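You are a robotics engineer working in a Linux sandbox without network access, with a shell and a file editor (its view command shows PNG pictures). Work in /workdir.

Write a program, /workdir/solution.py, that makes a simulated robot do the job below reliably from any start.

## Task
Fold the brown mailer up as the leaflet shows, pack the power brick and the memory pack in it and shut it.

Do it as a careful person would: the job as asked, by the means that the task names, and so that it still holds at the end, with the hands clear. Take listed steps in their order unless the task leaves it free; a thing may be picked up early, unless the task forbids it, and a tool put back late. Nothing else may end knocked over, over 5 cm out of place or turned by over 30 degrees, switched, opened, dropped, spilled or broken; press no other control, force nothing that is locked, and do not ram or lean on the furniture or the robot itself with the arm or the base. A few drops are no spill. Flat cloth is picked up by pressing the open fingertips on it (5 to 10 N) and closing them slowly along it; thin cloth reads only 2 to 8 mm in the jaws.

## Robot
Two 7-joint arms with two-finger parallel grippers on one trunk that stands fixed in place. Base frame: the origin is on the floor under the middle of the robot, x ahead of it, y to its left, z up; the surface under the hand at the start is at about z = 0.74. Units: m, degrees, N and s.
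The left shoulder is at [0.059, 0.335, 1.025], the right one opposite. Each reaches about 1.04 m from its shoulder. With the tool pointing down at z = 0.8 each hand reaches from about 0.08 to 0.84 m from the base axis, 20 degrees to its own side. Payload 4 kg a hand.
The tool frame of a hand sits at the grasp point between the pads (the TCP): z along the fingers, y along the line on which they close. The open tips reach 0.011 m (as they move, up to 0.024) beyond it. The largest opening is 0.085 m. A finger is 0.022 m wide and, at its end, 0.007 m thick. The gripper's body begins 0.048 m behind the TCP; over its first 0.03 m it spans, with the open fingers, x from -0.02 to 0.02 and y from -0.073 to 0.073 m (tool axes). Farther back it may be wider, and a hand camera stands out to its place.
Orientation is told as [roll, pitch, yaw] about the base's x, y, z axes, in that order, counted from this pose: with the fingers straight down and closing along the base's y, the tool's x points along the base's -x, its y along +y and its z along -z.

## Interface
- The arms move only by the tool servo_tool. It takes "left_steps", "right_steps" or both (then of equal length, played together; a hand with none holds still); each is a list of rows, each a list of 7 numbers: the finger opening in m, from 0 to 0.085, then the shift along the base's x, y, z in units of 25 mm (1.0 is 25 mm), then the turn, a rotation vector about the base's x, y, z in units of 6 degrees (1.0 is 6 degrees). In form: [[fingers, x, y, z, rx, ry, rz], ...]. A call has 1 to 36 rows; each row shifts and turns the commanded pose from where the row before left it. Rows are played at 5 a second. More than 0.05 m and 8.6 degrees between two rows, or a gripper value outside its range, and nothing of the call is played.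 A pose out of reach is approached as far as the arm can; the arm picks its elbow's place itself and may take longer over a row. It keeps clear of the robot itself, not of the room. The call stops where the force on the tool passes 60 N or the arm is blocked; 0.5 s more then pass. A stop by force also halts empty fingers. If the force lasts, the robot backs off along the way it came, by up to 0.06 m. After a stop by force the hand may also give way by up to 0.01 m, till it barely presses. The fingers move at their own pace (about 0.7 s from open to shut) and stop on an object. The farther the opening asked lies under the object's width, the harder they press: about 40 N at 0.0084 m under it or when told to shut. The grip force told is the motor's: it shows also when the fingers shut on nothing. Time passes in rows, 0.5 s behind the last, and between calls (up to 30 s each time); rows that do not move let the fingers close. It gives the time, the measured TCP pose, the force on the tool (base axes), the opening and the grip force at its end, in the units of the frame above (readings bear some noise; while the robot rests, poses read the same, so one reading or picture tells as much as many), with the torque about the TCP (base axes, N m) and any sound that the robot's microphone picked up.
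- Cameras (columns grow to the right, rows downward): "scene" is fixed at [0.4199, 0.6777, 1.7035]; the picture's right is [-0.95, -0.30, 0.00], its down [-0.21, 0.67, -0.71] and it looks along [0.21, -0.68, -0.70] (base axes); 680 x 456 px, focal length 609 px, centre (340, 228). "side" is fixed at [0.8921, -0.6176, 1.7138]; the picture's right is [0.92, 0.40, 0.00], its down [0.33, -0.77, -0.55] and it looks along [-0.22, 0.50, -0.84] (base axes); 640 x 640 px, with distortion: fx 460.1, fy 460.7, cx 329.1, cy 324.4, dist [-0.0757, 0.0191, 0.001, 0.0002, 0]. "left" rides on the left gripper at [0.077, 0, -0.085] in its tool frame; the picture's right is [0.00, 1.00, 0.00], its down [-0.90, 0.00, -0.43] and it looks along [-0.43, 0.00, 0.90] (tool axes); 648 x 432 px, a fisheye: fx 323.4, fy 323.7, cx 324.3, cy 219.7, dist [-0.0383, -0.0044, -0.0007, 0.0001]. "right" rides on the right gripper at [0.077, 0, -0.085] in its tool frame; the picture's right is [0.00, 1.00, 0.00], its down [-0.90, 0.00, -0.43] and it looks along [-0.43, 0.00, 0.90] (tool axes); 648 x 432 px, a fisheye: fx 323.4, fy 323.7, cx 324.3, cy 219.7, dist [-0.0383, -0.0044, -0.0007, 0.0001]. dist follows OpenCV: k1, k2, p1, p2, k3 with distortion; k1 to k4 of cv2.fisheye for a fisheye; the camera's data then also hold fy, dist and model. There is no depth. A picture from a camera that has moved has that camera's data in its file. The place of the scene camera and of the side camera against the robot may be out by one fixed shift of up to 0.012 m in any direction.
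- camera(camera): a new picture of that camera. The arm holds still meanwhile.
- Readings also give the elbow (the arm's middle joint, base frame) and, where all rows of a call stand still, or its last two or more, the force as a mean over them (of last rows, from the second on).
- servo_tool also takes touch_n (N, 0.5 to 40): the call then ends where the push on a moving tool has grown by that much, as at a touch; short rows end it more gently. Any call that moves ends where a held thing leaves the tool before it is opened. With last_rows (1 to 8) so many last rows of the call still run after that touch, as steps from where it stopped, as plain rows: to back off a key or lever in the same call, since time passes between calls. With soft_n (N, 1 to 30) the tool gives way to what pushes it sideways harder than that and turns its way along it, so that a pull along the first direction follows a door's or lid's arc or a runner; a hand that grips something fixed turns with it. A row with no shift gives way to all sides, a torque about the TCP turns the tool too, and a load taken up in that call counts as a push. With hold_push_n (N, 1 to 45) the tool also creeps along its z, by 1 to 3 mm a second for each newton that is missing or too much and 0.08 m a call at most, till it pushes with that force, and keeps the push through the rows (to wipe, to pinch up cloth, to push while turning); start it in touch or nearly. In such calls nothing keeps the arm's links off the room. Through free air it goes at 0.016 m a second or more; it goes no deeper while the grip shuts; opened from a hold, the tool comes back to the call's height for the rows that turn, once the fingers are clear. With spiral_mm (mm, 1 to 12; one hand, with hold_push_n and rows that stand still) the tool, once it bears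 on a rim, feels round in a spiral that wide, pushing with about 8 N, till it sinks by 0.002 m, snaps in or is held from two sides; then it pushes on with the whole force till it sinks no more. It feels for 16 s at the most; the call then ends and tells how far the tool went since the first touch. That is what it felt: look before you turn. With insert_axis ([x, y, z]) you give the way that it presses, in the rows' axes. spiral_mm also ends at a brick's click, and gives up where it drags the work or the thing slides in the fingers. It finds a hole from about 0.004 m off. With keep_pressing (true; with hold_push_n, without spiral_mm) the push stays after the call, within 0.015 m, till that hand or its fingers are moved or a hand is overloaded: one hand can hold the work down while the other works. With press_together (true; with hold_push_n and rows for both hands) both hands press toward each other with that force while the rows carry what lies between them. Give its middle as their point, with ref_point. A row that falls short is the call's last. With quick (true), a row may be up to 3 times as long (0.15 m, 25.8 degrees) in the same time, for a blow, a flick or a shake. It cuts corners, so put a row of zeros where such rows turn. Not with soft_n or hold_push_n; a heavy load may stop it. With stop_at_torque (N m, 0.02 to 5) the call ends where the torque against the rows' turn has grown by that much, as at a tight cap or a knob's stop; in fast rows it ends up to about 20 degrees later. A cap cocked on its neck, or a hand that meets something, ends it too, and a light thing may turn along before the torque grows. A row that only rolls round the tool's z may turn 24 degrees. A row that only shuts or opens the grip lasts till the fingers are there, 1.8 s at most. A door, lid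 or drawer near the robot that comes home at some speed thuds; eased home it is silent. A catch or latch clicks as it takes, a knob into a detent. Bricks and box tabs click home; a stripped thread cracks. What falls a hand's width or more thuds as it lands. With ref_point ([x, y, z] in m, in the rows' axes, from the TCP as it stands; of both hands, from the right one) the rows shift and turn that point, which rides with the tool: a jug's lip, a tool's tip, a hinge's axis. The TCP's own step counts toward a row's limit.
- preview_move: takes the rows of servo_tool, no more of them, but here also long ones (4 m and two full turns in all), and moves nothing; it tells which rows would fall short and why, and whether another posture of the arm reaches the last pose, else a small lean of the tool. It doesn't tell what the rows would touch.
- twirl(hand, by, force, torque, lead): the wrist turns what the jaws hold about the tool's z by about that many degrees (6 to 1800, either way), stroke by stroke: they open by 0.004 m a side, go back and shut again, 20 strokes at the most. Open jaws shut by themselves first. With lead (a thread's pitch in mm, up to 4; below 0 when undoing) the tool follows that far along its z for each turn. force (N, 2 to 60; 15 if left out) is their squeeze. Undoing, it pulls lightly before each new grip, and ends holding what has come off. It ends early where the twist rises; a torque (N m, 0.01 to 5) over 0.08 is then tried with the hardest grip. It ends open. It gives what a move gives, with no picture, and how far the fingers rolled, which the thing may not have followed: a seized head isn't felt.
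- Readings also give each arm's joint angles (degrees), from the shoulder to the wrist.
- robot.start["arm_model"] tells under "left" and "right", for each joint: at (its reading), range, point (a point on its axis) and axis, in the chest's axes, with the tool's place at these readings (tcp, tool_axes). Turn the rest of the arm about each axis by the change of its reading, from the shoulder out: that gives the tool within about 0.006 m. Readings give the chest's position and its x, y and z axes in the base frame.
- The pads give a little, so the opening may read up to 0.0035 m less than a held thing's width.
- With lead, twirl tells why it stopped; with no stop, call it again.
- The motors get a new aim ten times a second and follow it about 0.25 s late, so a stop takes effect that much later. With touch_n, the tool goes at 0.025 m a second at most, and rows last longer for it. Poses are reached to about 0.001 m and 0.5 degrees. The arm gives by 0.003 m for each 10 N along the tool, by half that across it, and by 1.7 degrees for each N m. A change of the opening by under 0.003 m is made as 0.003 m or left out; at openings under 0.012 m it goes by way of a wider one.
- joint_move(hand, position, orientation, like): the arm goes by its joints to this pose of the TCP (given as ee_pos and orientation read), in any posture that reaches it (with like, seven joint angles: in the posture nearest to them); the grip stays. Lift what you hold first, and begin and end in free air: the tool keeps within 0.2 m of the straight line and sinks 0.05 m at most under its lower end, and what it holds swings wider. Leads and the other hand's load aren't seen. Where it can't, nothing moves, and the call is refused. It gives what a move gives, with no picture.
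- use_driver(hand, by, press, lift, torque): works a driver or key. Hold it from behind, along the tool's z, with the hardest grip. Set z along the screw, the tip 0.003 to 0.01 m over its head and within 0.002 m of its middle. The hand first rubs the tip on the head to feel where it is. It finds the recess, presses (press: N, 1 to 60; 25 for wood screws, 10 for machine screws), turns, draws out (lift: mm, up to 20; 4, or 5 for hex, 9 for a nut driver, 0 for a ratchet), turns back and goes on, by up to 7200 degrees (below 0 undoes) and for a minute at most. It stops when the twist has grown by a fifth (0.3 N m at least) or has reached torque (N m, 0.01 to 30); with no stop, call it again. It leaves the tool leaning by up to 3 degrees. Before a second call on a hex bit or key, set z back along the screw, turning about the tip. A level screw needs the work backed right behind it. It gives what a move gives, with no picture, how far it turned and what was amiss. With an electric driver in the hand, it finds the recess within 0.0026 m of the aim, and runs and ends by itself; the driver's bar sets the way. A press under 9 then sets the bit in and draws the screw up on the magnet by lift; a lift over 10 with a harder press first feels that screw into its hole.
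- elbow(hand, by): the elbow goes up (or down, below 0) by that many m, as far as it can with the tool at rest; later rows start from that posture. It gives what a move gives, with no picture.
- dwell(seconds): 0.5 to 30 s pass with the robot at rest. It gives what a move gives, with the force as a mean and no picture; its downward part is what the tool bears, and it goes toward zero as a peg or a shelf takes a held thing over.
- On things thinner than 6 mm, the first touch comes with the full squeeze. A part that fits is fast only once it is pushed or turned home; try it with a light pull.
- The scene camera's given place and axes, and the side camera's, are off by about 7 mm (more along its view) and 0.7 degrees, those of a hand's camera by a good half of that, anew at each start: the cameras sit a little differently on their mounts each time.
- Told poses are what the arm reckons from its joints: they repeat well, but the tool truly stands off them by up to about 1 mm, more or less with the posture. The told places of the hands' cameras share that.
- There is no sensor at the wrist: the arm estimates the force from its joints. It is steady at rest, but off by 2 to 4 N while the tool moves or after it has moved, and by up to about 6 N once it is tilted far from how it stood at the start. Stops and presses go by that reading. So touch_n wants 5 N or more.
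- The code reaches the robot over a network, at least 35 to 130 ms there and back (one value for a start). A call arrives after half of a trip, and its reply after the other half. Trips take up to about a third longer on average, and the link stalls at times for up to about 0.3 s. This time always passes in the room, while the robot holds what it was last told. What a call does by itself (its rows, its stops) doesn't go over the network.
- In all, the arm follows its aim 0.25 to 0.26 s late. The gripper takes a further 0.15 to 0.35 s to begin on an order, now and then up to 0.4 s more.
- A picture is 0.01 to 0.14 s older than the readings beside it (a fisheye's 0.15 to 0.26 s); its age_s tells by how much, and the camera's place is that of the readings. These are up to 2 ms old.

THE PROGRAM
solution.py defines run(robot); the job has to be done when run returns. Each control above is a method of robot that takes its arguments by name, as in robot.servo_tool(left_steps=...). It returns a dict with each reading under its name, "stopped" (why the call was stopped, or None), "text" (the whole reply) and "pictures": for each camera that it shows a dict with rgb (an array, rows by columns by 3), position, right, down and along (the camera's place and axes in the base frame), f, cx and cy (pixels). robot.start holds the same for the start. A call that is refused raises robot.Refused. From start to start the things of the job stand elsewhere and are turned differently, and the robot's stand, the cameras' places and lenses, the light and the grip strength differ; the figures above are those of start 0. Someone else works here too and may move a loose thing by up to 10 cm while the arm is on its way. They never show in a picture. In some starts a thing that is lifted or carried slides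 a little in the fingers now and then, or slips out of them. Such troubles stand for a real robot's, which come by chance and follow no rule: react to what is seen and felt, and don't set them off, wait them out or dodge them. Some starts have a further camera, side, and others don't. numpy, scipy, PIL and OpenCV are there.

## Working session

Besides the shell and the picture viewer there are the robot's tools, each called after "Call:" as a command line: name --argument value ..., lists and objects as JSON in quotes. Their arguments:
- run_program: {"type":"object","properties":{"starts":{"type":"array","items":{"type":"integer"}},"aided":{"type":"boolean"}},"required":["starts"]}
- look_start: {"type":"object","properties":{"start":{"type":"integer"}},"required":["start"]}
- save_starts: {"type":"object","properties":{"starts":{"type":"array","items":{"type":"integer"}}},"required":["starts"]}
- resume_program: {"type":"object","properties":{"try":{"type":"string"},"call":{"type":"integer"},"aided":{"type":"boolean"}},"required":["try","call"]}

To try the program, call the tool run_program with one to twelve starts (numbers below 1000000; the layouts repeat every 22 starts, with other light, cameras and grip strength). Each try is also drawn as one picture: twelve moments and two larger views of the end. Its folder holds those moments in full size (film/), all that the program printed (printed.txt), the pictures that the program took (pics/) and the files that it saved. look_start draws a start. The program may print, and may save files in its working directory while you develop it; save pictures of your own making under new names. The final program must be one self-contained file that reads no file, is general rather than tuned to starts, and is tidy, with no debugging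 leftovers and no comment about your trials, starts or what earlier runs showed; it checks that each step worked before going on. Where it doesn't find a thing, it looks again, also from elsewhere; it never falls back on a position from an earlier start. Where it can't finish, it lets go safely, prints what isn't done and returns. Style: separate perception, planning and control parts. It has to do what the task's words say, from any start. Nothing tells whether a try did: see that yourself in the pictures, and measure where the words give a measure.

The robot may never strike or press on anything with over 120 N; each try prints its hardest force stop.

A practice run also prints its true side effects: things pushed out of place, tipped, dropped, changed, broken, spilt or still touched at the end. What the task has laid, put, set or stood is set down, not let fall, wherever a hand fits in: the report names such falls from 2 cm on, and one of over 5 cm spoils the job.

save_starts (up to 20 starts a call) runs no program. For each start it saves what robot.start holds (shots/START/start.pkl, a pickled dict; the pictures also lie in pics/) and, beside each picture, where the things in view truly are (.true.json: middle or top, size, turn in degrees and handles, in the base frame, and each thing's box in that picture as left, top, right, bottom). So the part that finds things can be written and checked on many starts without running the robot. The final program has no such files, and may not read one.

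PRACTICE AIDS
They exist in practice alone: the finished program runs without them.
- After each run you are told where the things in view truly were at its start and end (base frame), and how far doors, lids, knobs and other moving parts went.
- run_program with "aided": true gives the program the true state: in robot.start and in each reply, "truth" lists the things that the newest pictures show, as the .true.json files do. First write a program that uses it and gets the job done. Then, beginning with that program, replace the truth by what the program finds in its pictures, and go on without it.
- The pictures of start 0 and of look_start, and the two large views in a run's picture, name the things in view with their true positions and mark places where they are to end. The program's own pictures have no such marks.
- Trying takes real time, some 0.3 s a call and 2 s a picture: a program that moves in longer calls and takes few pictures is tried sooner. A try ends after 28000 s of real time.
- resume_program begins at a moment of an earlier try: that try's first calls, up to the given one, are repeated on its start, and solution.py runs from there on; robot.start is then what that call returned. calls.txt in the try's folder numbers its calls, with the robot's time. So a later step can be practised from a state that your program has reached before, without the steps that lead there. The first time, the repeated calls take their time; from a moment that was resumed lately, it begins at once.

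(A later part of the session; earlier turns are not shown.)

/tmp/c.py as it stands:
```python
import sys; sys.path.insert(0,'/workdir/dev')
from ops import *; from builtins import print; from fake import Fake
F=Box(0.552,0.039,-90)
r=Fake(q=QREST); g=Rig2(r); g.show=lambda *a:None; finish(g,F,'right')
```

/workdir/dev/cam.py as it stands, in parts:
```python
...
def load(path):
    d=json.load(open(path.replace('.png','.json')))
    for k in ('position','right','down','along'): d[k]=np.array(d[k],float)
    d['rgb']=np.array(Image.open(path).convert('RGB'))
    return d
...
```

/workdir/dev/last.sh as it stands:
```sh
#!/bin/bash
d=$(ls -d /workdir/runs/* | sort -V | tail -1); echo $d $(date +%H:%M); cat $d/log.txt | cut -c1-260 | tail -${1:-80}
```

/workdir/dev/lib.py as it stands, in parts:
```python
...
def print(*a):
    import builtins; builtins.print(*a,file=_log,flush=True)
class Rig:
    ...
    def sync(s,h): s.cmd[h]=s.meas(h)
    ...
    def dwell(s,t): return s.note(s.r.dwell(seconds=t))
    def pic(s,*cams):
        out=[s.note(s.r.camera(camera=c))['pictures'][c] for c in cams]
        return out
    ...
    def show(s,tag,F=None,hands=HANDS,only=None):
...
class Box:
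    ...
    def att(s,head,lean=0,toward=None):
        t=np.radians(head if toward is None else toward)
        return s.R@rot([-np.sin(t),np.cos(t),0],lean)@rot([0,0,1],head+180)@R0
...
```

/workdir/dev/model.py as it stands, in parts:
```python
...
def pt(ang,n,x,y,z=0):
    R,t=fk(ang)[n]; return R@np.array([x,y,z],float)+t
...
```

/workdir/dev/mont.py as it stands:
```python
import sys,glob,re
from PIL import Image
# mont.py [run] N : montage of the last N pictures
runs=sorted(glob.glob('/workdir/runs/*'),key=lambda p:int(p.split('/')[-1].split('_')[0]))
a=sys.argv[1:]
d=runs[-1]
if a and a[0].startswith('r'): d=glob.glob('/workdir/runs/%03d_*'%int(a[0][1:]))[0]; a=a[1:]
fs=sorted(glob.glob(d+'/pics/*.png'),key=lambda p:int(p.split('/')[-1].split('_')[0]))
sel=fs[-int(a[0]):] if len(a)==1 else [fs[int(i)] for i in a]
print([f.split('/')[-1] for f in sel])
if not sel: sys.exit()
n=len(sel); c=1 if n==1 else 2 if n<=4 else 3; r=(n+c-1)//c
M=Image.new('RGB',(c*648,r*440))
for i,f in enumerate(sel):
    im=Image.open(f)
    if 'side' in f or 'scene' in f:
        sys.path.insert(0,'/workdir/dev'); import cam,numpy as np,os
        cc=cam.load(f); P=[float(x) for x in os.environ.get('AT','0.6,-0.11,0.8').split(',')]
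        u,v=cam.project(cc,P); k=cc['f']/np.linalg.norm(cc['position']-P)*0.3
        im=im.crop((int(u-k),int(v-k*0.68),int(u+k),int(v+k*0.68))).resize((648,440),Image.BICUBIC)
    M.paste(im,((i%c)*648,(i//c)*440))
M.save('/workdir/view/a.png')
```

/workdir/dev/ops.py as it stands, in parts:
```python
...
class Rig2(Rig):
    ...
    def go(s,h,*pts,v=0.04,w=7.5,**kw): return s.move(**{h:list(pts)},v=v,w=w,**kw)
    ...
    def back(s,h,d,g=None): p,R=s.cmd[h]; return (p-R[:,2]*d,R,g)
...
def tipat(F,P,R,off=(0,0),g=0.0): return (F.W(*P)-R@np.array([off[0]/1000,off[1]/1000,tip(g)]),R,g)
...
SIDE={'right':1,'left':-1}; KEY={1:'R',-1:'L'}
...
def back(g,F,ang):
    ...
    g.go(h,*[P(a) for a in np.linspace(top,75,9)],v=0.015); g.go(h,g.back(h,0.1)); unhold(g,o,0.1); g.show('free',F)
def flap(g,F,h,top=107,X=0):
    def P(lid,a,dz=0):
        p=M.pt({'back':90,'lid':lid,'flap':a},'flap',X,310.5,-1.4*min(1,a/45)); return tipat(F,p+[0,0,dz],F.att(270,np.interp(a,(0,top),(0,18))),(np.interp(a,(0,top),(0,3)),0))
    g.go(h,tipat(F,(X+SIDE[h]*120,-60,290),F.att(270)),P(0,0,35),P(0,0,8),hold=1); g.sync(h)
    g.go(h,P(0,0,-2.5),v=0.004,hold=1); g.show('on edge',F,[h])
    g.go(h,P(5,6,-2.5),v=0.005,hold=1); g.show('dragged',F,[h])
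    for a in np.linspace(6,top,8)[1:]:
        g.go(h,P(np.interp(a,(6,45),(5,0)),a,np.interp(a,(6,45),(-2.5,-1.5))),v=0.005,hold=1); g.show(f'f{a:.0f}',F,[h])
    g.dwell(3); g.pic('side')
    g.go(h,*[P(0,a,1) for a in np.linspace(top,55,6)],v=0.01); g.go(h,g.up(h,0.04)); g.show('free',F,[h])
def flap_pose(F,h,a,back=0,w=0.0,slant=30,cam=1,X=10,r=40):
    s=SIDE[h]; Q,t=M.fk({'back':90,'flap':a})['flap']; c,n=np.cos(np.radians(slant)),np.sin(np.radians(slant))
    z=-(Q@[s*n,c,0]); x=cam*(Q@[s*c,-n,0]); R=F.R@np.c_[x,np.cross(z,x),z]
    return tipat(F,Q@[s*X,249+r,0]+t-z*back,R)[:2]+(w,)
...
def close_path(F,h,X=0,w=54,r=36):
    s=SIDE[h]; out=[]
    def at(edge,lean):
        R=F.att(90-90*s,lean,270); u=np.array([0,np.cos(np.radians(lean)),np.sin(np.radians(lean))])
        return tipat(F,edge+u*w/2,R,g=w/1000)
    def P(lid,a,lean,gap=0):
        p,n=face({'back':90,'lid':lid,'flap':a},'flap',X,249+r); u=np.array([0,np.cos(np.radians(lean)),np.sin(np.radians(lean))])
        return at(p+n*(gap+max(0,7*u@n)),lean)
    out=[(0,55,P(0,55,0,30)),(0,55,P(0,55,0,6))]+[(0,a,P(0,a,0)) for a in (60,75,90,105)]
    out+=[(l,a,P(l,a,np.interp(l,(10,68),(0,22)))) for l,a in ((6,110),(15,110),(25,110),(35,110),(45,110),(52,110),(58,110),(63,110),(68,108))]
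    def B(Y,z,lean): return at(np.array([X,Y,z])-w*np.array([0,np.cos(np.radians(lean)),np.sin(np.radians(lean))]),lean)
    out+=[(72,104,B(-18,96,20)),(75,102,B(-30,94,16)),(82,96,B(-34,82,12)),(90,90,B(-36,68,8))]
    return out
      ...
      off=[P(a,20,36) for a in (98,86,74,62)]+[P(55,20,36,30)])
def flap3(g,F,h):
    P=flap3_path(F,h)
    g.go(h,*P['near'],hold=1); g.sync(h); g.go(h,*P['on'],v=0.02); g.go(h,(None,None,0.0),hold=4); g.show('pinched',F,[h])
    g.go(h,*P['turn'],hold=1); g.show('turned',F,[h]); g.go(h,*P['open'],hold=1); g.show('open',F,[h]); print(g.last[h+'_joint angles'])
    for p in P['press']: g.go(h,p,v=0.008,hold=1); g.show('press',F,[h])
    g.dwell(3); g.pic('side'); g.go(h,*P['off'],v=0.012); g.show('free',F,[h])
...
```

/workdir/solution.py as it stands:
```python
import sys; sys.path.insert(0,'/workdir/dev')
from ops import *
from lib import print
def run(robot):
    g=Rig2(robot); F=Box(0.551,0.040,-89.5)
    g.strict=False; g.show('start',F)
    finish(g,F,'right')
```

```bash
cd /workdir; dev/last.sh | sed -E 's/ (L|R)(BE|FE|IW|OW|WT|LW)=[0-9]+//g'; AT=0.55,0.04,0.86 python3 dev/mont.py 4
```

```text
/workdir/runs/048_start0 03:14
[0] 645s start: L(-290.3,-87.6,260.2) f(2,-0,1) g0 R(369.8,-94.8,260.3) f(-1,0,-0) g0 M(0,0,1;-89,0) FW=91
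[5] 655s held: L(-119.7,-15.1,88.3) f(-0,-2,26) g0 R(369.2,-95.2,260.1) f(-1,-0,1) g0 M(0,0,1;-89,0) BW=89 FW=91
[8] 663s pinched: R(5.0,54.9,255.7) f(0,-1,1) g3 M(0,0,2;-89,0) BW=90 FW=90 TF=5
[9] 668s turned: R(3.7,2.2,222.8) f(1,-1,4) g3 M(0,0,3;-89,1) BW=89 FW=90 lid=2 TF=60
[10] 671s open: R(5.3,-3.6,205.8) f(-1,-2,6) g37 M(0,0,1;-89,0) BW=91 FW=90 lid=8 TF=42
[105.2, 74.2, 89.4, 112.5, -91.5, 22.6, -72.0]
[11] 673s press: R(5.3,-3.7,212.0) f(-1,-1,3) g37 M(0,0,1;-89,0) BW=91 FW=90 lid=8 TF=36
[12] 674s press: R(4.7,-4.1,215.5) f(-0,1,2) g36 M(0,0,1;-89,0) BW=91 FW=90 lid=8 TF=33
[13] 675s press: R(4.8,-4.1,217.4) f(-2,3,1) g37 M(0,0,1;-89,0) BW=91 FW=90 lid=9 TF=33
[14] 676s press: R(4.8,-4.7,215.4) f(2,1,3) g37 M(0,0,1;-89,0) BW=91 FW=90 lid=11 TF=34
[15] 677s press: R(4.4,-5.2,212.7) f(-0,-1,5) g37 M(0,0,1;-89,0) BW=91 FW=90 lid=12 TF=36
[16] 678s press: R(4.2,-5.0,207.0) f(0,-0,5) g37 M(0,0,1;-89,0) BW=91 FW=90 lid=14 TF=37
[17] 679s press: R(4.6,-4.8,201.3) f(-1,1,6) g37 M(0,0,1;-89,0) BW=91 FW=90 lid=17 TF=32
[18] 680s press: R(4.9,-3.3,195.3) f(-2,1,7) g37 M(0,0,1;-89,0) BW=91 FW=90 lid=19 TF=29
[21] 686s free: R(4.9,-7.6,258.5) f(-0,0,1) g36 M(1,-0,1;-89,0) BW=91 FW=90 lid=8 TF=28
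[24] 692s l0 f60: R(-0.8,60.0,231.4) f(2,-1,2) g54 M(1,-0,1;-89,0) BW=89 FW=90 lid=4 TF=21
[25] 693s l0 f75: R(-0.9,54.0,221.5) f(-0,1,3) g54 M(1,-0,1;-89,0) BW=89 FW=90 lid=4 TF=21
[26] 694s l0 f90: R(-0.4,52.1,210.2) f(-0,0,1) g54 M(1,-0,1;-89,0) BW=89 FW=90 lid=4 TF=21
[27] 695s l0 f105: R(-0.8,53.1,201.4) f(-1,0,2) g54 M(1,-0,1;-89,0) BW=89 FW=90 lid=2 TF=25
[28] 696s l6 f110: R(-0.7,43.0,194.9) f(1,-0,3) g54 M(1,-0,1;-89,0) BW=89 FW=90 lid=4 TF=28
[29] 698s l15 f110: R(-0.9,26.5,186.9) f(-0,1,3) g54 M(1,-0,1;-89,0) BW=89 FW=90 lid=7 TF=37
[30] 699s l25 f110: R(-0.8,10.2,181.5) f(0,1,9) g55 M(1,-0,1;-89,0) BW=90 FW=90 lid=13 TF=36
[31] 701s l35 f110: R(-0.9,-4.6,174.5) f(1,-2,18) g56 M(1,-0,1;-89,0) BW=91 FW=90 lid=20 TF=32
[32] 702s l45 f110: R(-0.8,-18.8,160.5) f(1,-8,22) g60 M(1,-0,1;-89,0) BW=85 FW=90 lid=41 TF=18
[33] 704s l52 f110: R(0.2,-29.0,147.4) f(8,-16,23) g61 M(1,4,1;-88,0) BW=85 FW=90 lid=53 TF=5
   !  stopped in row 3 (right hand): the held thing left the tool; the commanded pose is now the measured one
[35] 708s l58 f110: R(-0.0,-28.4,126.7) f(-0,-2,4) g56 M(1,28,1;-89,0) BW=90 FW=90 lid=63 TF=-15
[37] 709s l63 f110: R(-0.4,-31.5,117.9) f(-2,-3,7) g56 M(1,30,1;-89,0) FW=90 lid=67 TF=-18
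[38] 710s l68 f108: R(-0.3,-34.6,109.1) f(-2,-0,7) g56 M(1,30,1;-89,0) FW=90 lid=71 TF=-22
[40] 711s l72 f104: R(0.7,-48.3,106.6) f(-1,2,5) g55 M(3,18,1;-90,0) FW=90 lid=72 TF=-26
   !  stopped in row 3 (right hand): the held thing left the tool; the commanded pose is now the measured one
[42] 714s l75 f102: R(0.5,-60.7,106.3) f(1,-0,4) g55 M(3,10,1;-90,0) FW=90 lid=75 TF=-27
[43] 715s l82 f96: R(0.4,-63.6,96.7) f(-0,0,7) g55 M(3,10,1;-90,0) FW=90 lid=82 TF=-35
[44] 717s l90 f90: R(-0.1,-65.0,86.3) f(-1,0,8) g56 M(3,10,1;-90,0) FW=90 lid=89 TF=-41
   !  stopped in row 4 (right hand): the held thing left the tool; the commanded pose is now the measured one
[48] 725s free: L(-123.9,-10.0,86.1) f(1,-0,1) g0 R(-0.2,-65.8,204.9) f(-0,-1,0) g54 M(3,10,1;-90,0) BW=91 FW=90 lid=55 TF=-14
[49] 728s end: L(-126.5,-1.3,197.9) f(1,-1,-1) g0 R(0.1,-65.7,204.6) f(-0,-1,-0) g54 M(3,10,1;-90,0) FW=90 lid=55 TF=-14
['361_side.png', '364_side.png', '371_side.png', '376_side.png']
```

View /workdir/view/a.png

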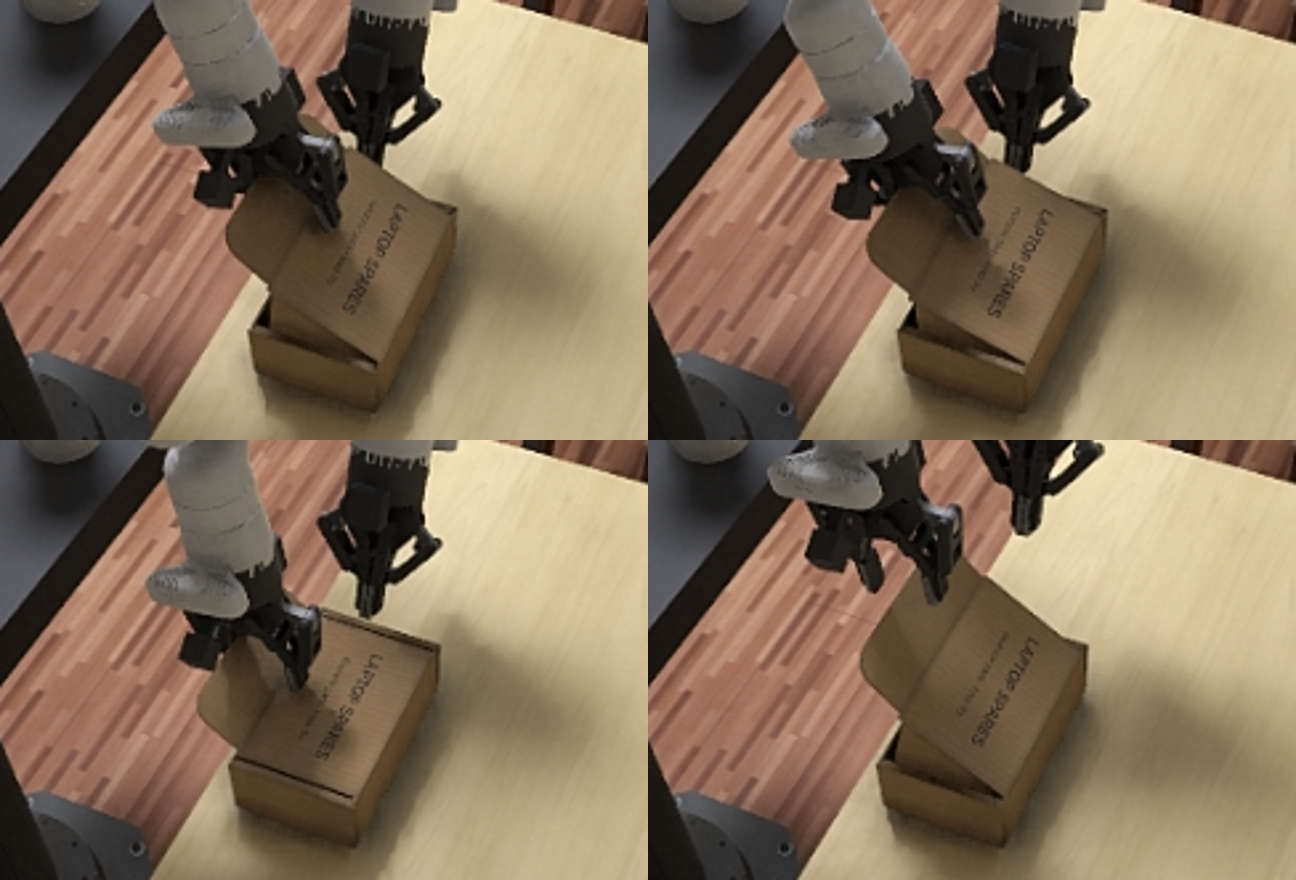

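```bash
cd /workdir; python3 - <<'E'
s=open('/workdir/dev/ops.py').read()
a=s.index('def flap(g,F,h'); b=s.index('def flap_pose')
s=s[:a]+'''def flap(g,F,h,top=108,X=15):
    s=SIDE[h]
    def P(lid,a,dz=0):
        p=M.pt({'back':90,'lid':lid,'flap':a},'flap',s*X,310.5,np.interp(a,(0,12,45),(1.4,1.4,-1.4))); return tipat(F,p+[0,0,dz],F.att(270,np.interp(a,(0,top),(12,18))),(np.interp(a,(0,top),(0,-1)),0))
    g.go(h,tipat(F,(s*130,-40,280),F.att(270,12)),P(0,0,22),P(0,0,8),hold=1); g.sync(h)
    g.go(h,P(0,0,-3),v=0.004,hold=1); g.show('on edge',F,[h])
    g.go(h,P(5,4,-4),v=0.005,hold=1); g.show('dragged',F,[h])
    for l,a,dz in ((3,12,-8),(2,18,-11),(1,26,-12),(0,40,-7),(0,55,-3),(0,70,-2),(0,85,-2),(0,97,-2),(0,top,-2)):
        g.go(h,P(l,a,dz),v=0.005,hold=1); g.show(f'f{a:.0f}',F,[h])
    g.dwell(3); g.pic('side')
    g.go(h,*[P(0,a,1) for a in np.linspace(top,55,6)],v=0.01); g.go(h,g.back(h,0.03)); g.show('free',F,[h])
'''+s[b:]
s=s.replace("    flap3(g,F,h)\n    g.go(h,P[0][2],hold=2)","    flap(g,F,h)\n    p,R,w=P[0][2]; g.go(h,(p+F.R@[0,-0.025,0.012],R,w),hold=2); g.go(h,P[0][2])")
s=s.replace("out=[(0,55,P(0,55,0,30)),(0,55,P(0,55,0,6))]+[(0,a,P(0,a,0)) for a in (60,75,90,105)]","out=[(0,55,P(0,55,8,25)),(0,55,P(0,55,8,6))]+[(0,a,P(0,a,8)) for a in (60,75,90,105)]").replace("np.interp(l,(10,68),(0,22))","np.interp(l,(10,68),(8,22))")
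open('/workdir/dev/ops.py','w').write(s)
E
python3 /tmp/c.py
```

```text
(no output)
```

Call:
resume_program --try "046_start0" --call 265 --aided true

```text
start 0: the program ran to its end; ended at 731 s after 51 calls; force stops 0; side effects: none; picture: runs/049_start0/film.png
truly, at the start (base frame, m): brown mailer middle [0.594, -0.115, 0.741], turned -87.0 degrees; power brick middle [0.768, 0.203, 0.752], turned 158.0 degrees; brown mailer inside top [0.598, -0.114, 0.743], turned -87.0 degrees; memory pack middle [0.815, -0.488, 0.749], turned 138.0 degrees; brown mailer right inner wall middle [0.604, -0.326, 0.741], turned to 0.0 degrees (shut 90.0, open 0.0); brown mailer right wall top middle [0.602, -0.289, 0.741], turned to 0.0 degrees (shut 90.0, open 0.0); brown mailer right front ear middle [0.506, -0.246, 0.741], turned to -0.0 degrees (shut 90.0, open 0.0); brown mailer right outer wall middle [0.6, -0.252, 0.741], turned to 0.0 degrees (shut 90.0, open 0.0); brown mailer right back ear middle [0.694, -0.238, 0.741], turned to 0.0 degrees (shut 90.0, open 0.0); brown mailer front wall middle [0.499, -0.119, 0.741], turned to 0.0 degrees (shut 90.0, open 0.0); brown mailer right lid wing middle [0.789, -0.223, 0.741], turned to 0.0 degrees (shut 90.0, open 0.0)
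truly, at the end (base frame, m): brown mailer middle [0.53, 0.039, 0.741], turned -91.0 degrees; power brick middle [0.536, 0.054, 0.755], turned 179.0 degrees; brown mailer inside top [0.534, 0.038, 0.743], turned -91.0 degrees; memory pack middle [0.54, -0.011, 0.752], turned -176.0 degrees; brown mailer left wall top middle [0.532, 0.139, 0.809], turned to 92.9 degrees (shut 90.0, open 0.0); brown mailer lid middle [0.53, 0.039, 0.808], turned to 90.3 degrees (shut 90.0, open 0.0); brown mailer left lid wing middle [0.532, 0.129, 0.783], turned to 92.5 degrees (shut 90.0, open 0.0); brown mailer left outer wall middle [0.532, 0.142, 0.776], turned to 89.6 degrees (shut 90.0, open 0.0); brown mailer left inner wall middle [0.531, 0.135, 0.776], turned to 86.5 degrees (shut 90.0, open 0.0); brown mailer tuck flap middle [0.471, 0.04, 0.776], turned to 89.4 degrees (shut 90.0, open 0.0); brown mailer front wall middle [0.468, 0.04, 0.775], turned to 89.2 degrees (shut 90.0, open 0.0); brown mailer right wall top middle [0.528, -0.062, 0.809], turned to 92.6 degrees (shut 90.0, open 0.0); brown mailer right lid wing middle [0.529, -0.054, 0.783], turned to 89.1 degrees (shut 90.0, open 0.0); brown mailer back wall middle [0.591, 0.038, 0.776], turned to 91.1 degrees (shut 90.0, open 0.0); brown mailer right inner wall middle [0.528, -0.058, 0.776], turned to 86.8 degrees (shut 90.0, open 0.0); brown mailer right outer wall middle [0.528, -0.065, 0.776], turned to 89.6 degrees (shut 90.0, open 0.0)
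truly, parts that move: brown mailer right inner wall turns from 90 (shut) to 0 (open) degrees: 0 at the start, 0 to 86.8 on the way, 86.8 at the end; brown mailer right wall top turns from 90 (shut) to 0 (open) degrees: 0 at the start, 0 to 92.8 on the way, 92.6 at the end; brown mailer right front ear turns from 90 (shut) to 0 (open) degrees: -0 at the start, -0 to -0 on the way, -0 at the end; brown mailer right outer wall turns from 90 (shut) to 0 (open) degrees: 0 at the start, 0 to 89.6 on the way, 89.6 at the end; brown mailer right back ear turns from 90 (shut) to 0 (open) degrees: 0 at the start, 0 to 0 on the way, 0 at the end; brown mailer front wall turns from 90 (shut) to 0 (open) degrees: 0 at the start, 0 to 90.6 on the way, 89.2 at the end; brown mailer right lid wing turns from 90 (shut) to 0 (open) degrees: 0 at the start, 0 to 89.1 on the way, 89.1 at the end; brown mailer left lid wing turns from 90 (shut) to 0 (open) degrees: 92.6 at the start, 92.5 to 92.6 on the way, 92.5 at the end
```

```bash
cd /workdir; dev/last.sh | sed -E 's/ (L|R)(BE|FE|IW|OW|WT|LW)=[0-9]+//g'; AT=0.55,0.04,0.86 python3 dev/mont.py 4
```

```text
/workdir/runs/049_start0 03:17
[0] 645s start: L(-290.3,-87.6,260.2) f(2,-0,1) g0 R(369.8,-94.8,260.3) f(-1,0,-0) g0 M(0,0,1;-89,0) FW=91
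[5] 655s held: L(-119.7,-15.0,88.5) f(-0,-1,26) g0 R(369.5,-95.1,259.8) f(-0,0,1) g0 M(0,0,1;-89,0) BW=89 FW=91
[7] 664s on edge: R(15.5,54.7,272.7) f(-1,-1,5) g0 M(0,0,1;-89,0) BW=89 FW=90
[8] 665s dragged: R(15.4,34.9,271.8) f(-1,1,6) g0 M(0,0,1;-89,0) BW=90 FW=90 lid=4
[9] 667s f12: R(15.5,33.3,271.7) f(-1,2,11) g0 M(0,0,1;-89,0) BW=90 FW=90 lid=4 TF=2
[10] 668s f18: R(15.4,30.7,270.9) f(0,-1,16) g0 M(0,0,1;-89,0) BW=90 FW=90 lid=4 TF=4
[11] 669s f26: R(15.2,26.5,270.1) f(1,-2,19) g0 M(0,0,1;-89,0) BW=90 FW=90 lid=4 TF=6
[12] 670s f40: R(15.4,16.4,268.0) f(2,-2,21) g0 M(0,0,1;-89,0) BW=90 FW=90 lid=6 TF=11
[13] 672s f55: R(15.3,3.9,249.3) f(-0,-1,8) g0 M(0,0,1;-89,0) BW=88 FW=90 TF=52
[14] 673s f70: R(15.4,-3.6,234.7) f(-0,-2,6) g0 M(0,0,1;-89,0) BW=88 FW=90 TF=69
[15] 675s f85: R(15.4,-8.6,218.8) f(2,-1,4) g0 M(0,0,1;-89,0) BW=88 FW=90 TF=85
[16] 676s f97: R(15.4,-8.2,205.4) f(-1,-2,5) g0 M(0,0,1;-89,0) BW=88 FW=90 TF=97
[17] 678s f108: R(14.8,-6.5,193.0) f(0,-4,4) g0 M(0,0,1;-89,0) BW=88 FW=90 TF=109
[21] 685s free: R(15.5,-3.9,279.3) f(-1,-0,1) g0 M(0,0,1;-89,0) BW=89 FW=90 TF=62
[26] 698s l0 f60: R(0.5,57.4,236.9) f(-1,0,1) g54 M(0,0,1;-89,0) BW=89 FW=90 TF=62
[27] 699s l0 f75: R(-0.1,51.4,227.3) f(-1,1,2) g54 M(0,0,1;-89,0) BW=90 FW=90 TF=71
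[28] 700s l0 f90: R(-0.1,49.4,217.0) f(-0,-0,5) g54 M(0,0,1;-89,0) BW=90 FW=90 TF=86
[29] 702s l0 f105: R(0.0,50.5,206.8) f(0,-0,4) g54 M(0,0,1;-89,0) BW=90 FW=90 TF=101
[30] 703s l6 f110: R(-0.2,39.7,199.3) f(-1,1,5) g54 M(0,0,1;-89,0) BW=90 FW=90 lid=6 TF=106
[31] 704s l15 f110: R(0.1,24.0,191.7) f(0,1,4) g54 M(0,0,1;-89,0) BW=91 FW=90 lid=12 TF=107
[32] 706s l25 f110: R(-0.1,7.5,179.7) f(1,2,4) g54 M(0,0,1;-89,0) BW=91 FW=90 lid=13 TF=110
[33] 707s l35 f110: R(-0.8,-7.7,167.1) f(1,1,5) g55 M(0,0,1;-89,0) BW=91 FW=90 lid=23 TF=109
   !  stopped in row 3 (right hand): the held thing left the tool; the commanded pose is now the measured one
[35] 710s l45 f110: R(-1.0,-18.8,151.0) f(1,1,7) g55 M(0,0,1;-89,0) BW=91 FW=90 lid=33 TF=110
[36] 711s l52 f110: R(-0.9,-25.8,138.9) f(-0,-1,8) g55 M(0,0,1;-89,0) BW=91 FW=90 lid=42 TF=109
[37] 712s l58 f110: R(-1.0,-30.7,128.0) f(0,-2,7) g55 M(0,0,1;-89,0) BW=91 FW=90 lid=49 TF=108
[39] 713s l63 f110: R(-0.8,-33.0,118.7) f(-1,-2,7) g55 M(1,-0,1;-89,0) BW=91 FW=90 lid=55 TF=109
[40] 714s l68 f108: R(-1.1,-36.5,109.1) f(-0,-2,7) g56 M(1,1,1;-89,0) BW=91 FW=90 lid=63 TF=106
   !  stopped in row 3 (right hand): the held thing left the tool; the commanded pose is now the measured one
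[43] 717s l72 f104: R(-0.2,-50.1,106.8) f(-0,3,4) g55 M(2,-11,1;-91,0) BW=91 FW=89 lid=66 TF=104
[44] 718s l75 f102: R(0.1,-60.7,107.5) f(0,2,3) g55 M(2,-20,1;-91,0) BW=91 FW=89 lid=68 TF=103
[45] 720s l82 f96: R(-0.4,-64.6,96.7) f(-1,3,3) g54 M(1,-21,1;-91,0) BW=91 FW=89 lid=79 TF=99
[46] 721s l90 f90: R(-0.6,-66.1,84.8) f(-0,-1,3) g54 M(1,-21,1;-91,0) BW=91 FW=89 lid=90 TF=89
[49] 728s free: L(-121.3,-14.7,87.9) f(0,-0,2) g0 R(0.2,-66.0,205.4) f(-0,-0,1) g54 M(1,-21,1;-91,0) BW=91 FW=89 lid=90 TF=89
[50] 731s end: L(-120.9,-11.4,201.7) f(0,1,-1) g0 R(0.1,-66.1,204.8) f(-0,-0,1) g54 M(1,-21,1;-91,0) BW=91 FW=89 lid=90 TF=89
['364_side.png', '367_side.png', '373_side.png', '377_side.png']
```

View /workdir/view/a.png

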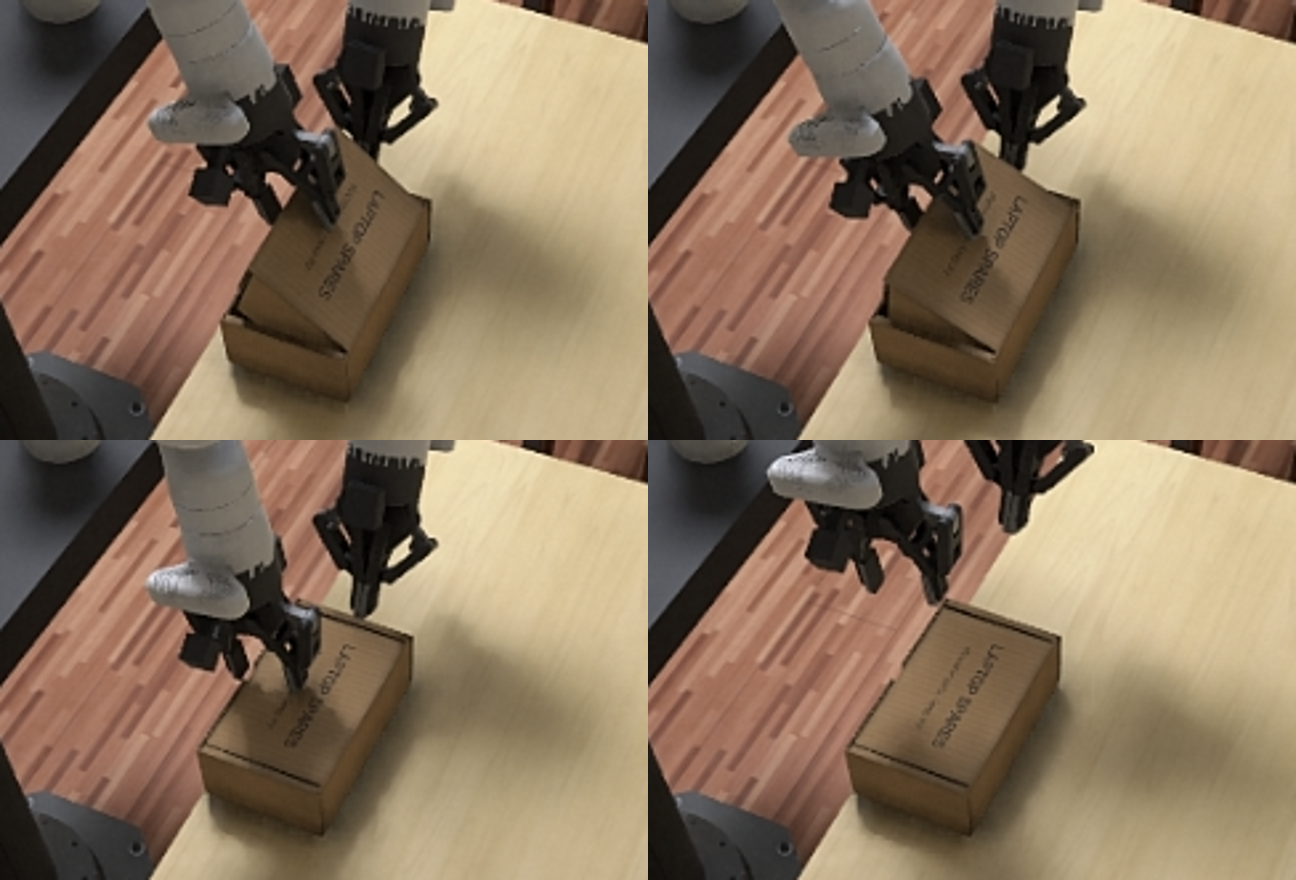

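```bash
cd /workdir; for i in 002 004 006 008 010 012 013 014 015; do echo "== $i"; grep -v import runs/${i}_*/solution.py | cut -c1-170 | head -14; tail -4 runs/${i}_*/log.txt 2>/dev/null | cut -c1-150; done 2>/dev/null | head -150
```

```text
== 002
== 004
def run(robot):
    g=Rig(robot); F=g.frame(); F=(F[0],rot([0,0,1],-87.4))
    W=lambda x,y,z: F[0]+F[1]@np.array([x,y,z])/1000
    # hand orientation: tool x along mailer direction a (deg)
    O=lambda a: F[1]@rot([0,0,1],a+180)@R0
    print(to_rpy(O(0)),to_rpy(O(180)))
    g.move(left=[(W(-100,0,250),O(180),0.05)],right=[(W(260,0,200),O(0),0.0)])
    g.move(left=[(W(-40,0,50),None,None)],right=[(W(275,0,50),None,None)])
    g.show('above',F); print(g.last['left_joint angles'],g.last['right_joint angles'])
    g.move(left=[(W(-40,0,15),None,None)],touch_n=6,v=0.004); g.show('ltouch',F)
    g.move(left=[(None,None,None)],hold=5,hold_push_n=20,keep_pressing=True); g.show('lpress',F)
    g.move(right=[(W(275,0,15),None,None)],touch_n=6,v=0.004); g.show('rtouch',F)
    g.dwell(0.5); g.show('dwell',F)
    g.move(right=[(None,None,None)],hold=2); g.show('zero',F)
== 006
def run(robot):
    g=Rig(robot); F=(np.array([0.5945,-0.115,0.74]),rot([0,0,1],-87.4))
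    W=lambda x,y,z: F[0]+F[1]@np.array([x,y,z])/1000
    O=lambda a: F[1]@rot([0,0,1],a+180)@R0
    S=lambda t:g.show(t,F,['right'])
    g.move(right=[(W(50,-147,26),O(90),None)],hold=2);S('low'); g.sync('right')
    g.move(right=[(W(50,-147,24),O(90),None)],hold=2);S('low')
    g.move(right=[(W(50,-129.4-11+2,24),None,None)],v=0.002,hold=2);S('edge')
    L=66
    arc=lambda t:(W(50,-61.4-L*np.cos(np.radians(t))-11,24+L*np.sin(np.radians(t))*0.9),None,None)
    g.move(right=[arc(t) for t in range(3,31,3)],hold=2); S('30')
    g.move(right=[arc(t) for t in range(33,46,3)],hold=2); S('45')
    if g.truth['front wall']['now']<20: return
    def push(t,h=45):
[2] 14s low: R(49.9,-146.9,23.6) f(1,-0,0) g0 M(-0,-0,1;-87,0) 
[3] 16s edge: R(50.7,-139.3,23.9) f(0,-4,0) g0 M(0,0,1;-87,0) 
[4] 19s 30: R(49.8,-129.4,53.1) f(-1,-0,0) g0 M(0,4,2;-86,0) 
[5] 21s 45: R(50.2,-118.9,66.0) f(-1,-2,1) g0 M(0,4,2;-86,0) 
== 008
def run(robot):
    g=Rig(robot); F=(np.array([0.5945,-0.115,0.74]),rot([0,0,1],-87.4))
    W=lambda x,y,z: F[0]+F[1]@np.array([x,y,z])/1000
    O=lambda a: F[1]@rot([0,0,1],a+180)@R0
    S=lambda t:g.show(t,F,['right'])
    g.move(left=[(W(-137,0,40),O(180),0.05),(W(-50,25,40),O(110),0.07)]); g.sync('left')
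    g.move(left=[(W(-50,25,26),None,None)],hold=2); g.sync('left');g.show('l',F)
    g.move(left=[(W(-50,25,14),None,None)],hold=2,v=0.004); g.show('lpress',F)
    g.move(right=[(W(40,-147,26),O(90),None)],hold=2);S('low'); g.sync('right')
    g.move(right=[(W(40,-147,24),O(90),None)],hold=2);S('low')
    g.move(right=[(W(40,-129.4-11+2,24),None,None)],v=0.002,hold=2);S('edge')
    L=66
    arc=lambda t:(W(40,-61.4-L*np.cos(np.radians(t))-11,24+L*np.sin(np.radians(t))),None,None)
    for t in range(5,46,5):
[12] 29s 30 1.1: R(39.5,-129.5,56.6) f(2,-1,-1) g0 M(0,1,1;-87,0) 
[13] 30s 35 1.1: R(39.3,-126.4,61.6) f(0,-2,-1) g0 M(0,1,1;-87,0) 
[14] 31s 40 1.1: R(39.3,-122.8,65.9) f(-0,-1,-1) g0 M(0,1,1;-87,0) 
[15] 32s 45 1.1: R(39.1,-119.0,71.0) f(-0,1,0) g0 M(0,1,1;-87,0) 
== 010
def run(robot):
    g=Rig(robot); F=(np.array([0.5955,-0.115,0.74]),rot([0,0,1],-87.4))
    W=lambda x,y,z: F[0]+F[1]@np.array([x,y,z])/1000
    O=lambda a: F[1]@rot([0,0,1],a+180)@R0
    S=lambda t:g.show(t,F,['right'])
    for pre,tilt in ((9,0),(9,3),(14,2)):
        dy=(F[1].T@(np.array(g.truth['front wall']['pivot'])-F[0]))[1]*1000+61.4
        R=rot(F[1][:,0],tilt)@O(90)
        lead=lambda y,z: W(40,y+dy,z)-R@np.array([0.011,0,0.0242])
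        z0=22*np.sin(np.radians(tilt))
        g.move(right=[(lead(-140,70),R,None),(lead(-140,z0+3),R,None)],hold=2); g.sync('right')
        g.move(right=[(lead(-136,z0-0.5),R,None)],hold=2);S(f'--- {pre} {tilt}')
        g.move(right=[(lead(-129.4+pre,z0-0.5),None,None)],v=0.002,hold=2);S('edge')
        L=68-pre
[20] 50s 12 6.4: R(42.0,-127.0,31.6) f(2,-11,-1) g0 M(4,11,1;-85,0) FW=6
[21] 51s 16 9.5: R(42.2,-126.5,35.5) f(3,-10,-1) g0 M(4,11,1;-85,0) FW=10
[22] 52s 20 12.4: R(42.4,-125.3,38.5) f(1,-12,-0) g0 M(5,12,1;-84,0) FW=12
[23] 54s 25 0.1: R(39.4,-115.2,47.3) f(-0,-1,-0) g0 M(5,13,1;-84,0) 
== 012
def run(robot):
    g=Rig(robot); F=(np.array([0.5955,-0.115,0.74]),rot([0,0,1],-87.4))
    W=lambda x,y,z: F[0]+F[1]@np.array([x,y,z])/1000
    O=lambda a: F[1]@rot([0,0,1],a+180)@R0
    S=lambda t:g.show(t,F,['right'])
    g.move(left=[(W(-50,25,30),O(110),0.07)]); g.sync('left')
    g.move(left=[(W(-50,25,14),None,None)],v=0.004,hold=2); g.show('press',F)
    g.move(left=[(W(-50,60,14),None,None)],v=0.005,hold=2); g.show('drag',F)
    g.move(left=[(None,None,None)],hold=5,hold_push_n=35,keep_pressing=True); g.show('lpress',F)
    g.move(right=[(W(70,-110,70),O(0),0.085)])
    for pre,tilt in ((4,4),(7,4)):
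        dy=(F[1].T@(np.array(g.truth['front wall']['pivot'])-F[0]))[1]*1000+61.4
        R=rot(F[1][:,0],tilt)@O(0)
        sg=-np.sign(R[:,1]@F[1][:,1])
[15] 46s 4 2.5: R(61.5,-58.8,15.6) f(2,-7,0) g85 M(-1,28,1;-87,0) FW=2
[16] 47s 8 5.8: R(61.5,-58.7,19.6) f(2,-7,-1) g85 M(-1,29,1;-87,0) FW=6
[17] 48s 12 9.4: R(61.6,-57.7,24.1) f(2,-6,-3) g85 M(-1,29,1;-87,0) FW=9
[18] 50s 16 0.0: R(60.5,-53.2,30.1) f(-0,-0,-1) g85 M(-1,29,1;-87,0) 
== 013
def run(robot):
    g=Rig(robot); F=(np.array([0.5955,-0.115,0.74]),rot([0,0,1],-87.4))
    W=lambda x,y,z: F[0]+F[1]@np.array([x,y,z])/1000
    O=lambda a: F[1]@rot([0,0,1],a+180)@R0
    S=lambda t:g.show(t,F,['right'])
    g.move(left=[(W(-50,25,30),O(110),0.07)]); g.sync('left')
    g.move(left=[(W(-50,25,30),O(180),0.07)])
    g.move(left=[(W(-60,0,10),None,None)],v=0.004,hold=2); g.show('press',F)
    g.move(left=[(W(-60,-35,10),None,None)],v=0.005,hold=2); g.show('drag',F)
    g.move(left=[(None,None,None)],hold=5,hold_push_n=25,keep_pressing=True); g.show('lpress',F)
    dy=(F[1].T@(np.array(g.truth['front wall']['pivot'])-F[0]))[1]*1000+61.4
    R=rot(F[1][:,0],35)@O(90)
    lead=lambda y,z: W(60,y+dy,z)-R@np.array([0.011,0,0.0242])
    g.move(right=[(lead(-150,60),R,0.0),(lead(-145,-12),R,None),(lead(-125,-12),R,None)],hold=2); S('under')
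[49] 85s 75 [-0.74, 0.22, 0.81]: R(59.6,-120.6,67.7) f(-0,-1,1) g0 M(0,-21,1;-86,0) 
[51] 88s 60 [0.38, 1.91, 1.49]: R(59.8,-134.0,61.2) f(-2,0,1) g0 M(0,-21,1;-86,0) 
[53] 91s 45 [-0.33, 0.03, 1.3]: R(59.7,-145.0,52.4) f(0,-1,1) g0 M(0,-21,1;-86,0) 
[54] 111s 20s: R(59.7,-145.0,52.4) f(-0,-0,1) g0 M(0,-21,1;-86,0) 
== 014
def run(robot):
    g=Rig(robot); F=(np.array([0.5955,-0.115,0.74]),rot([0,0,1],-87.4))
    W=lambda x,y,z: F[0]+F[1]@np.array([x,y,z])/1000
    O=lambda a: F[1]@rot([0,0,1],a+180)@R0
    S=lambda t:g.show(t,F,['right'])
    dy=(F[1].T@(np.array(g.truth['front wall']['pivot'])-F[0]))[1]*1000+61.4
    R=rot(F[1][:,0],25)@O(90)
    lead=lambda y,z: W(40,y+dy,z)-R@np.array([0.011,0,0.0242])
    g.move(right=[(lead(-140,30),R,0.0),(lead(-138,-14),R,None),(lead(-124,-14),R,None)],hold=2); S('under')
    def at(t,r=55):
        t=np.radians(t); return (lead(-61.4-r*np.cos(t)-1.4*np.sin(t),1.4+r*np.sin(t)-1.4*np.cos(t)),None,None)
    def ramp(t):
        t=np.radians(t); return (lead(-61.4-68*np.cos(t)+5,68*np.sin(t)-11),None,None)
    for t in (5,10,20,30,40,50):
[24] 63s 75: R(40.1,-117.7,71.1) f(-1,-0,2) g0 M(-15,3,1;-71,0) FW=38
[25] 64s 60: R(39.9,-131.0,65.1) f(-1,0,1) g0 M(-15,3,1;-71,0) FW=38
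[26] 66s 45: R(40.3,-142.6,56.9) f(-2,1,1) g0 M(-15,3,1;-71,0) FW=38
[27] 87s 20s: R(40.3,-142.6,57.0) f(-1,1,1) g0 M(-14,3,1;-71,0) FW=37
== 015
def run(robot):
    g=Rig(robot); F=true_box(g); W=F.W
    S=lambda t:g.show(t,F,['left'])
    R=F.att(180)
    g.move(left=[(W(-100,0,200),R,0.06),(W(0,0,60),F.att(90),0.06)]); R=F.att(90)
    exact(g,'left',W(0,0,26),R); S('above')
    for d in (19,15,10,5,0):
        g.move(left=[(W(0,0,d),R,None)],v=0.005,hold=2); S(d)
    g.move(left=[(W(-50,0,0),R,None)],v=0.005,hold=2); S('drag -X slow')
    g.move(left=[(W(-100,0,0),R,None)],v=0.025,hold=2); S('drag -X fast')
    g.move(left=[(W(-100,40,0),R,None)],v=0.01,hold=2); S('drag +Y')
    g.move(left=[(W(-100,40,0),F.att(110),None)],v=0.01,w=3,hold=2); S('turn 20')
    g.move(left=[(W(-100,40,0),F.att(90),None)],v=0.01,w=3,hold=2); S('turn back')
    for lean in (0,25):
[20] 40s drag back: L(-97.1,19.2,26.6) f(1,-8,14) g0 M(-54,28,1;-90,0) 
[23] 44s closed 25: L(-109.9,21.6,28.6) f(-2,-3,15) g0 M(-54,31,1;-90,0) 
[24] 46s drag: L(-110.4,-11.3,28.9) f(2,6,11) g0 M(-53,12,1;-89,0) 
[25] 48s drag back: L(-107.6,19.3,28.8) f(-0,-7,14) g0 M(-50,31,1;-90,0) 
```

```bash
cd /workdir; ls shots/0 shots/0/pics; python3 - <<'E'
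import json,glob,pickle,numpy as np
d=json.load(open(glob.glob('/workdir/shots/0/pics/*scene.true.json')[0]))
print(type(d)); 
for t in (d if isinstance(d,list) else d['things'] if 'things' in d else d.values()):
    if 'wall' not in str(t.get('name')) and 'ear' not in str(t.get('name')): print(str(t)[:330])
E
ls dev view /tmp/*.py /tmp/*.json 2>/dev/null
```

```text
shots/0:
pics
start.pkl

shots/0/pics:
000_left.json
000_left.png
000_left.true.json
000_right.json
000_right.png
000_right.true.json
000_scene.json
000_scene.png
000_scene.true.json
000_side.json
000_side.png
000_side.true.json
<class 'dict'>
{'name': 'brown mailer', 'centre': [0.594, -0.115, 0.741], 'size': [0.206, 0.123, 0.003], 'yaw': -87.0, 'tilt': 0, 'foot_top_z': [0.74, 0.743], 'box': [327, 243, 409, 330]}
{'name': 'power brick', 'centre': [0.768, 0.203, 0.752], 'size': [0.096, 0.042, 0.024], 'yaw': 158.0, 'tilt': 0, 'foot_top_z': [0.74, 0.764], 'box': [199, 364, 254, 416]}
{'name': 'brown mailer inside', 'top': [0.598, -0.114, 0.743], 'size': [0.162, 0.096], 'yaw': -87.0}
{'name': 'memory pack', 'centre': [0.815, -0.488, 0.749], 'size': [0.09, 0.052, 0.018], 'yaw': 138.0, 'tilt': 0, 'foot_top_z': [0.74, 0.758], 'box': [308, 138, 343, 169]}
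{'name': 'brown mailer right lid wing', 'centre': [0.789, -0.223, 0.741], 'handles': [[0.803, -0.248, 0.741]], 'moves': 'turns', 'axis': [-1.0, -0.04, 0.0], 'pivot': [0.786, -0.198, 0.741], 'now': 0.0, 'shut_open': [90.0, 0.0], 'box': [273, 215, 321, 240]}
/tmp/c.py
/tmp/r.py
/tmp/t.py
/tmp/t2.py

dev:
__pycache__
cam.py
fake.py
geo.py
joints.py
kin.py
last.sh
lib.py
model.py
mont.py
ops.py
ops_bak1.py
summ.py

view:
a.png
b.png
m_scene.png
m_side.png
top_all0.png
top_all1.png
```

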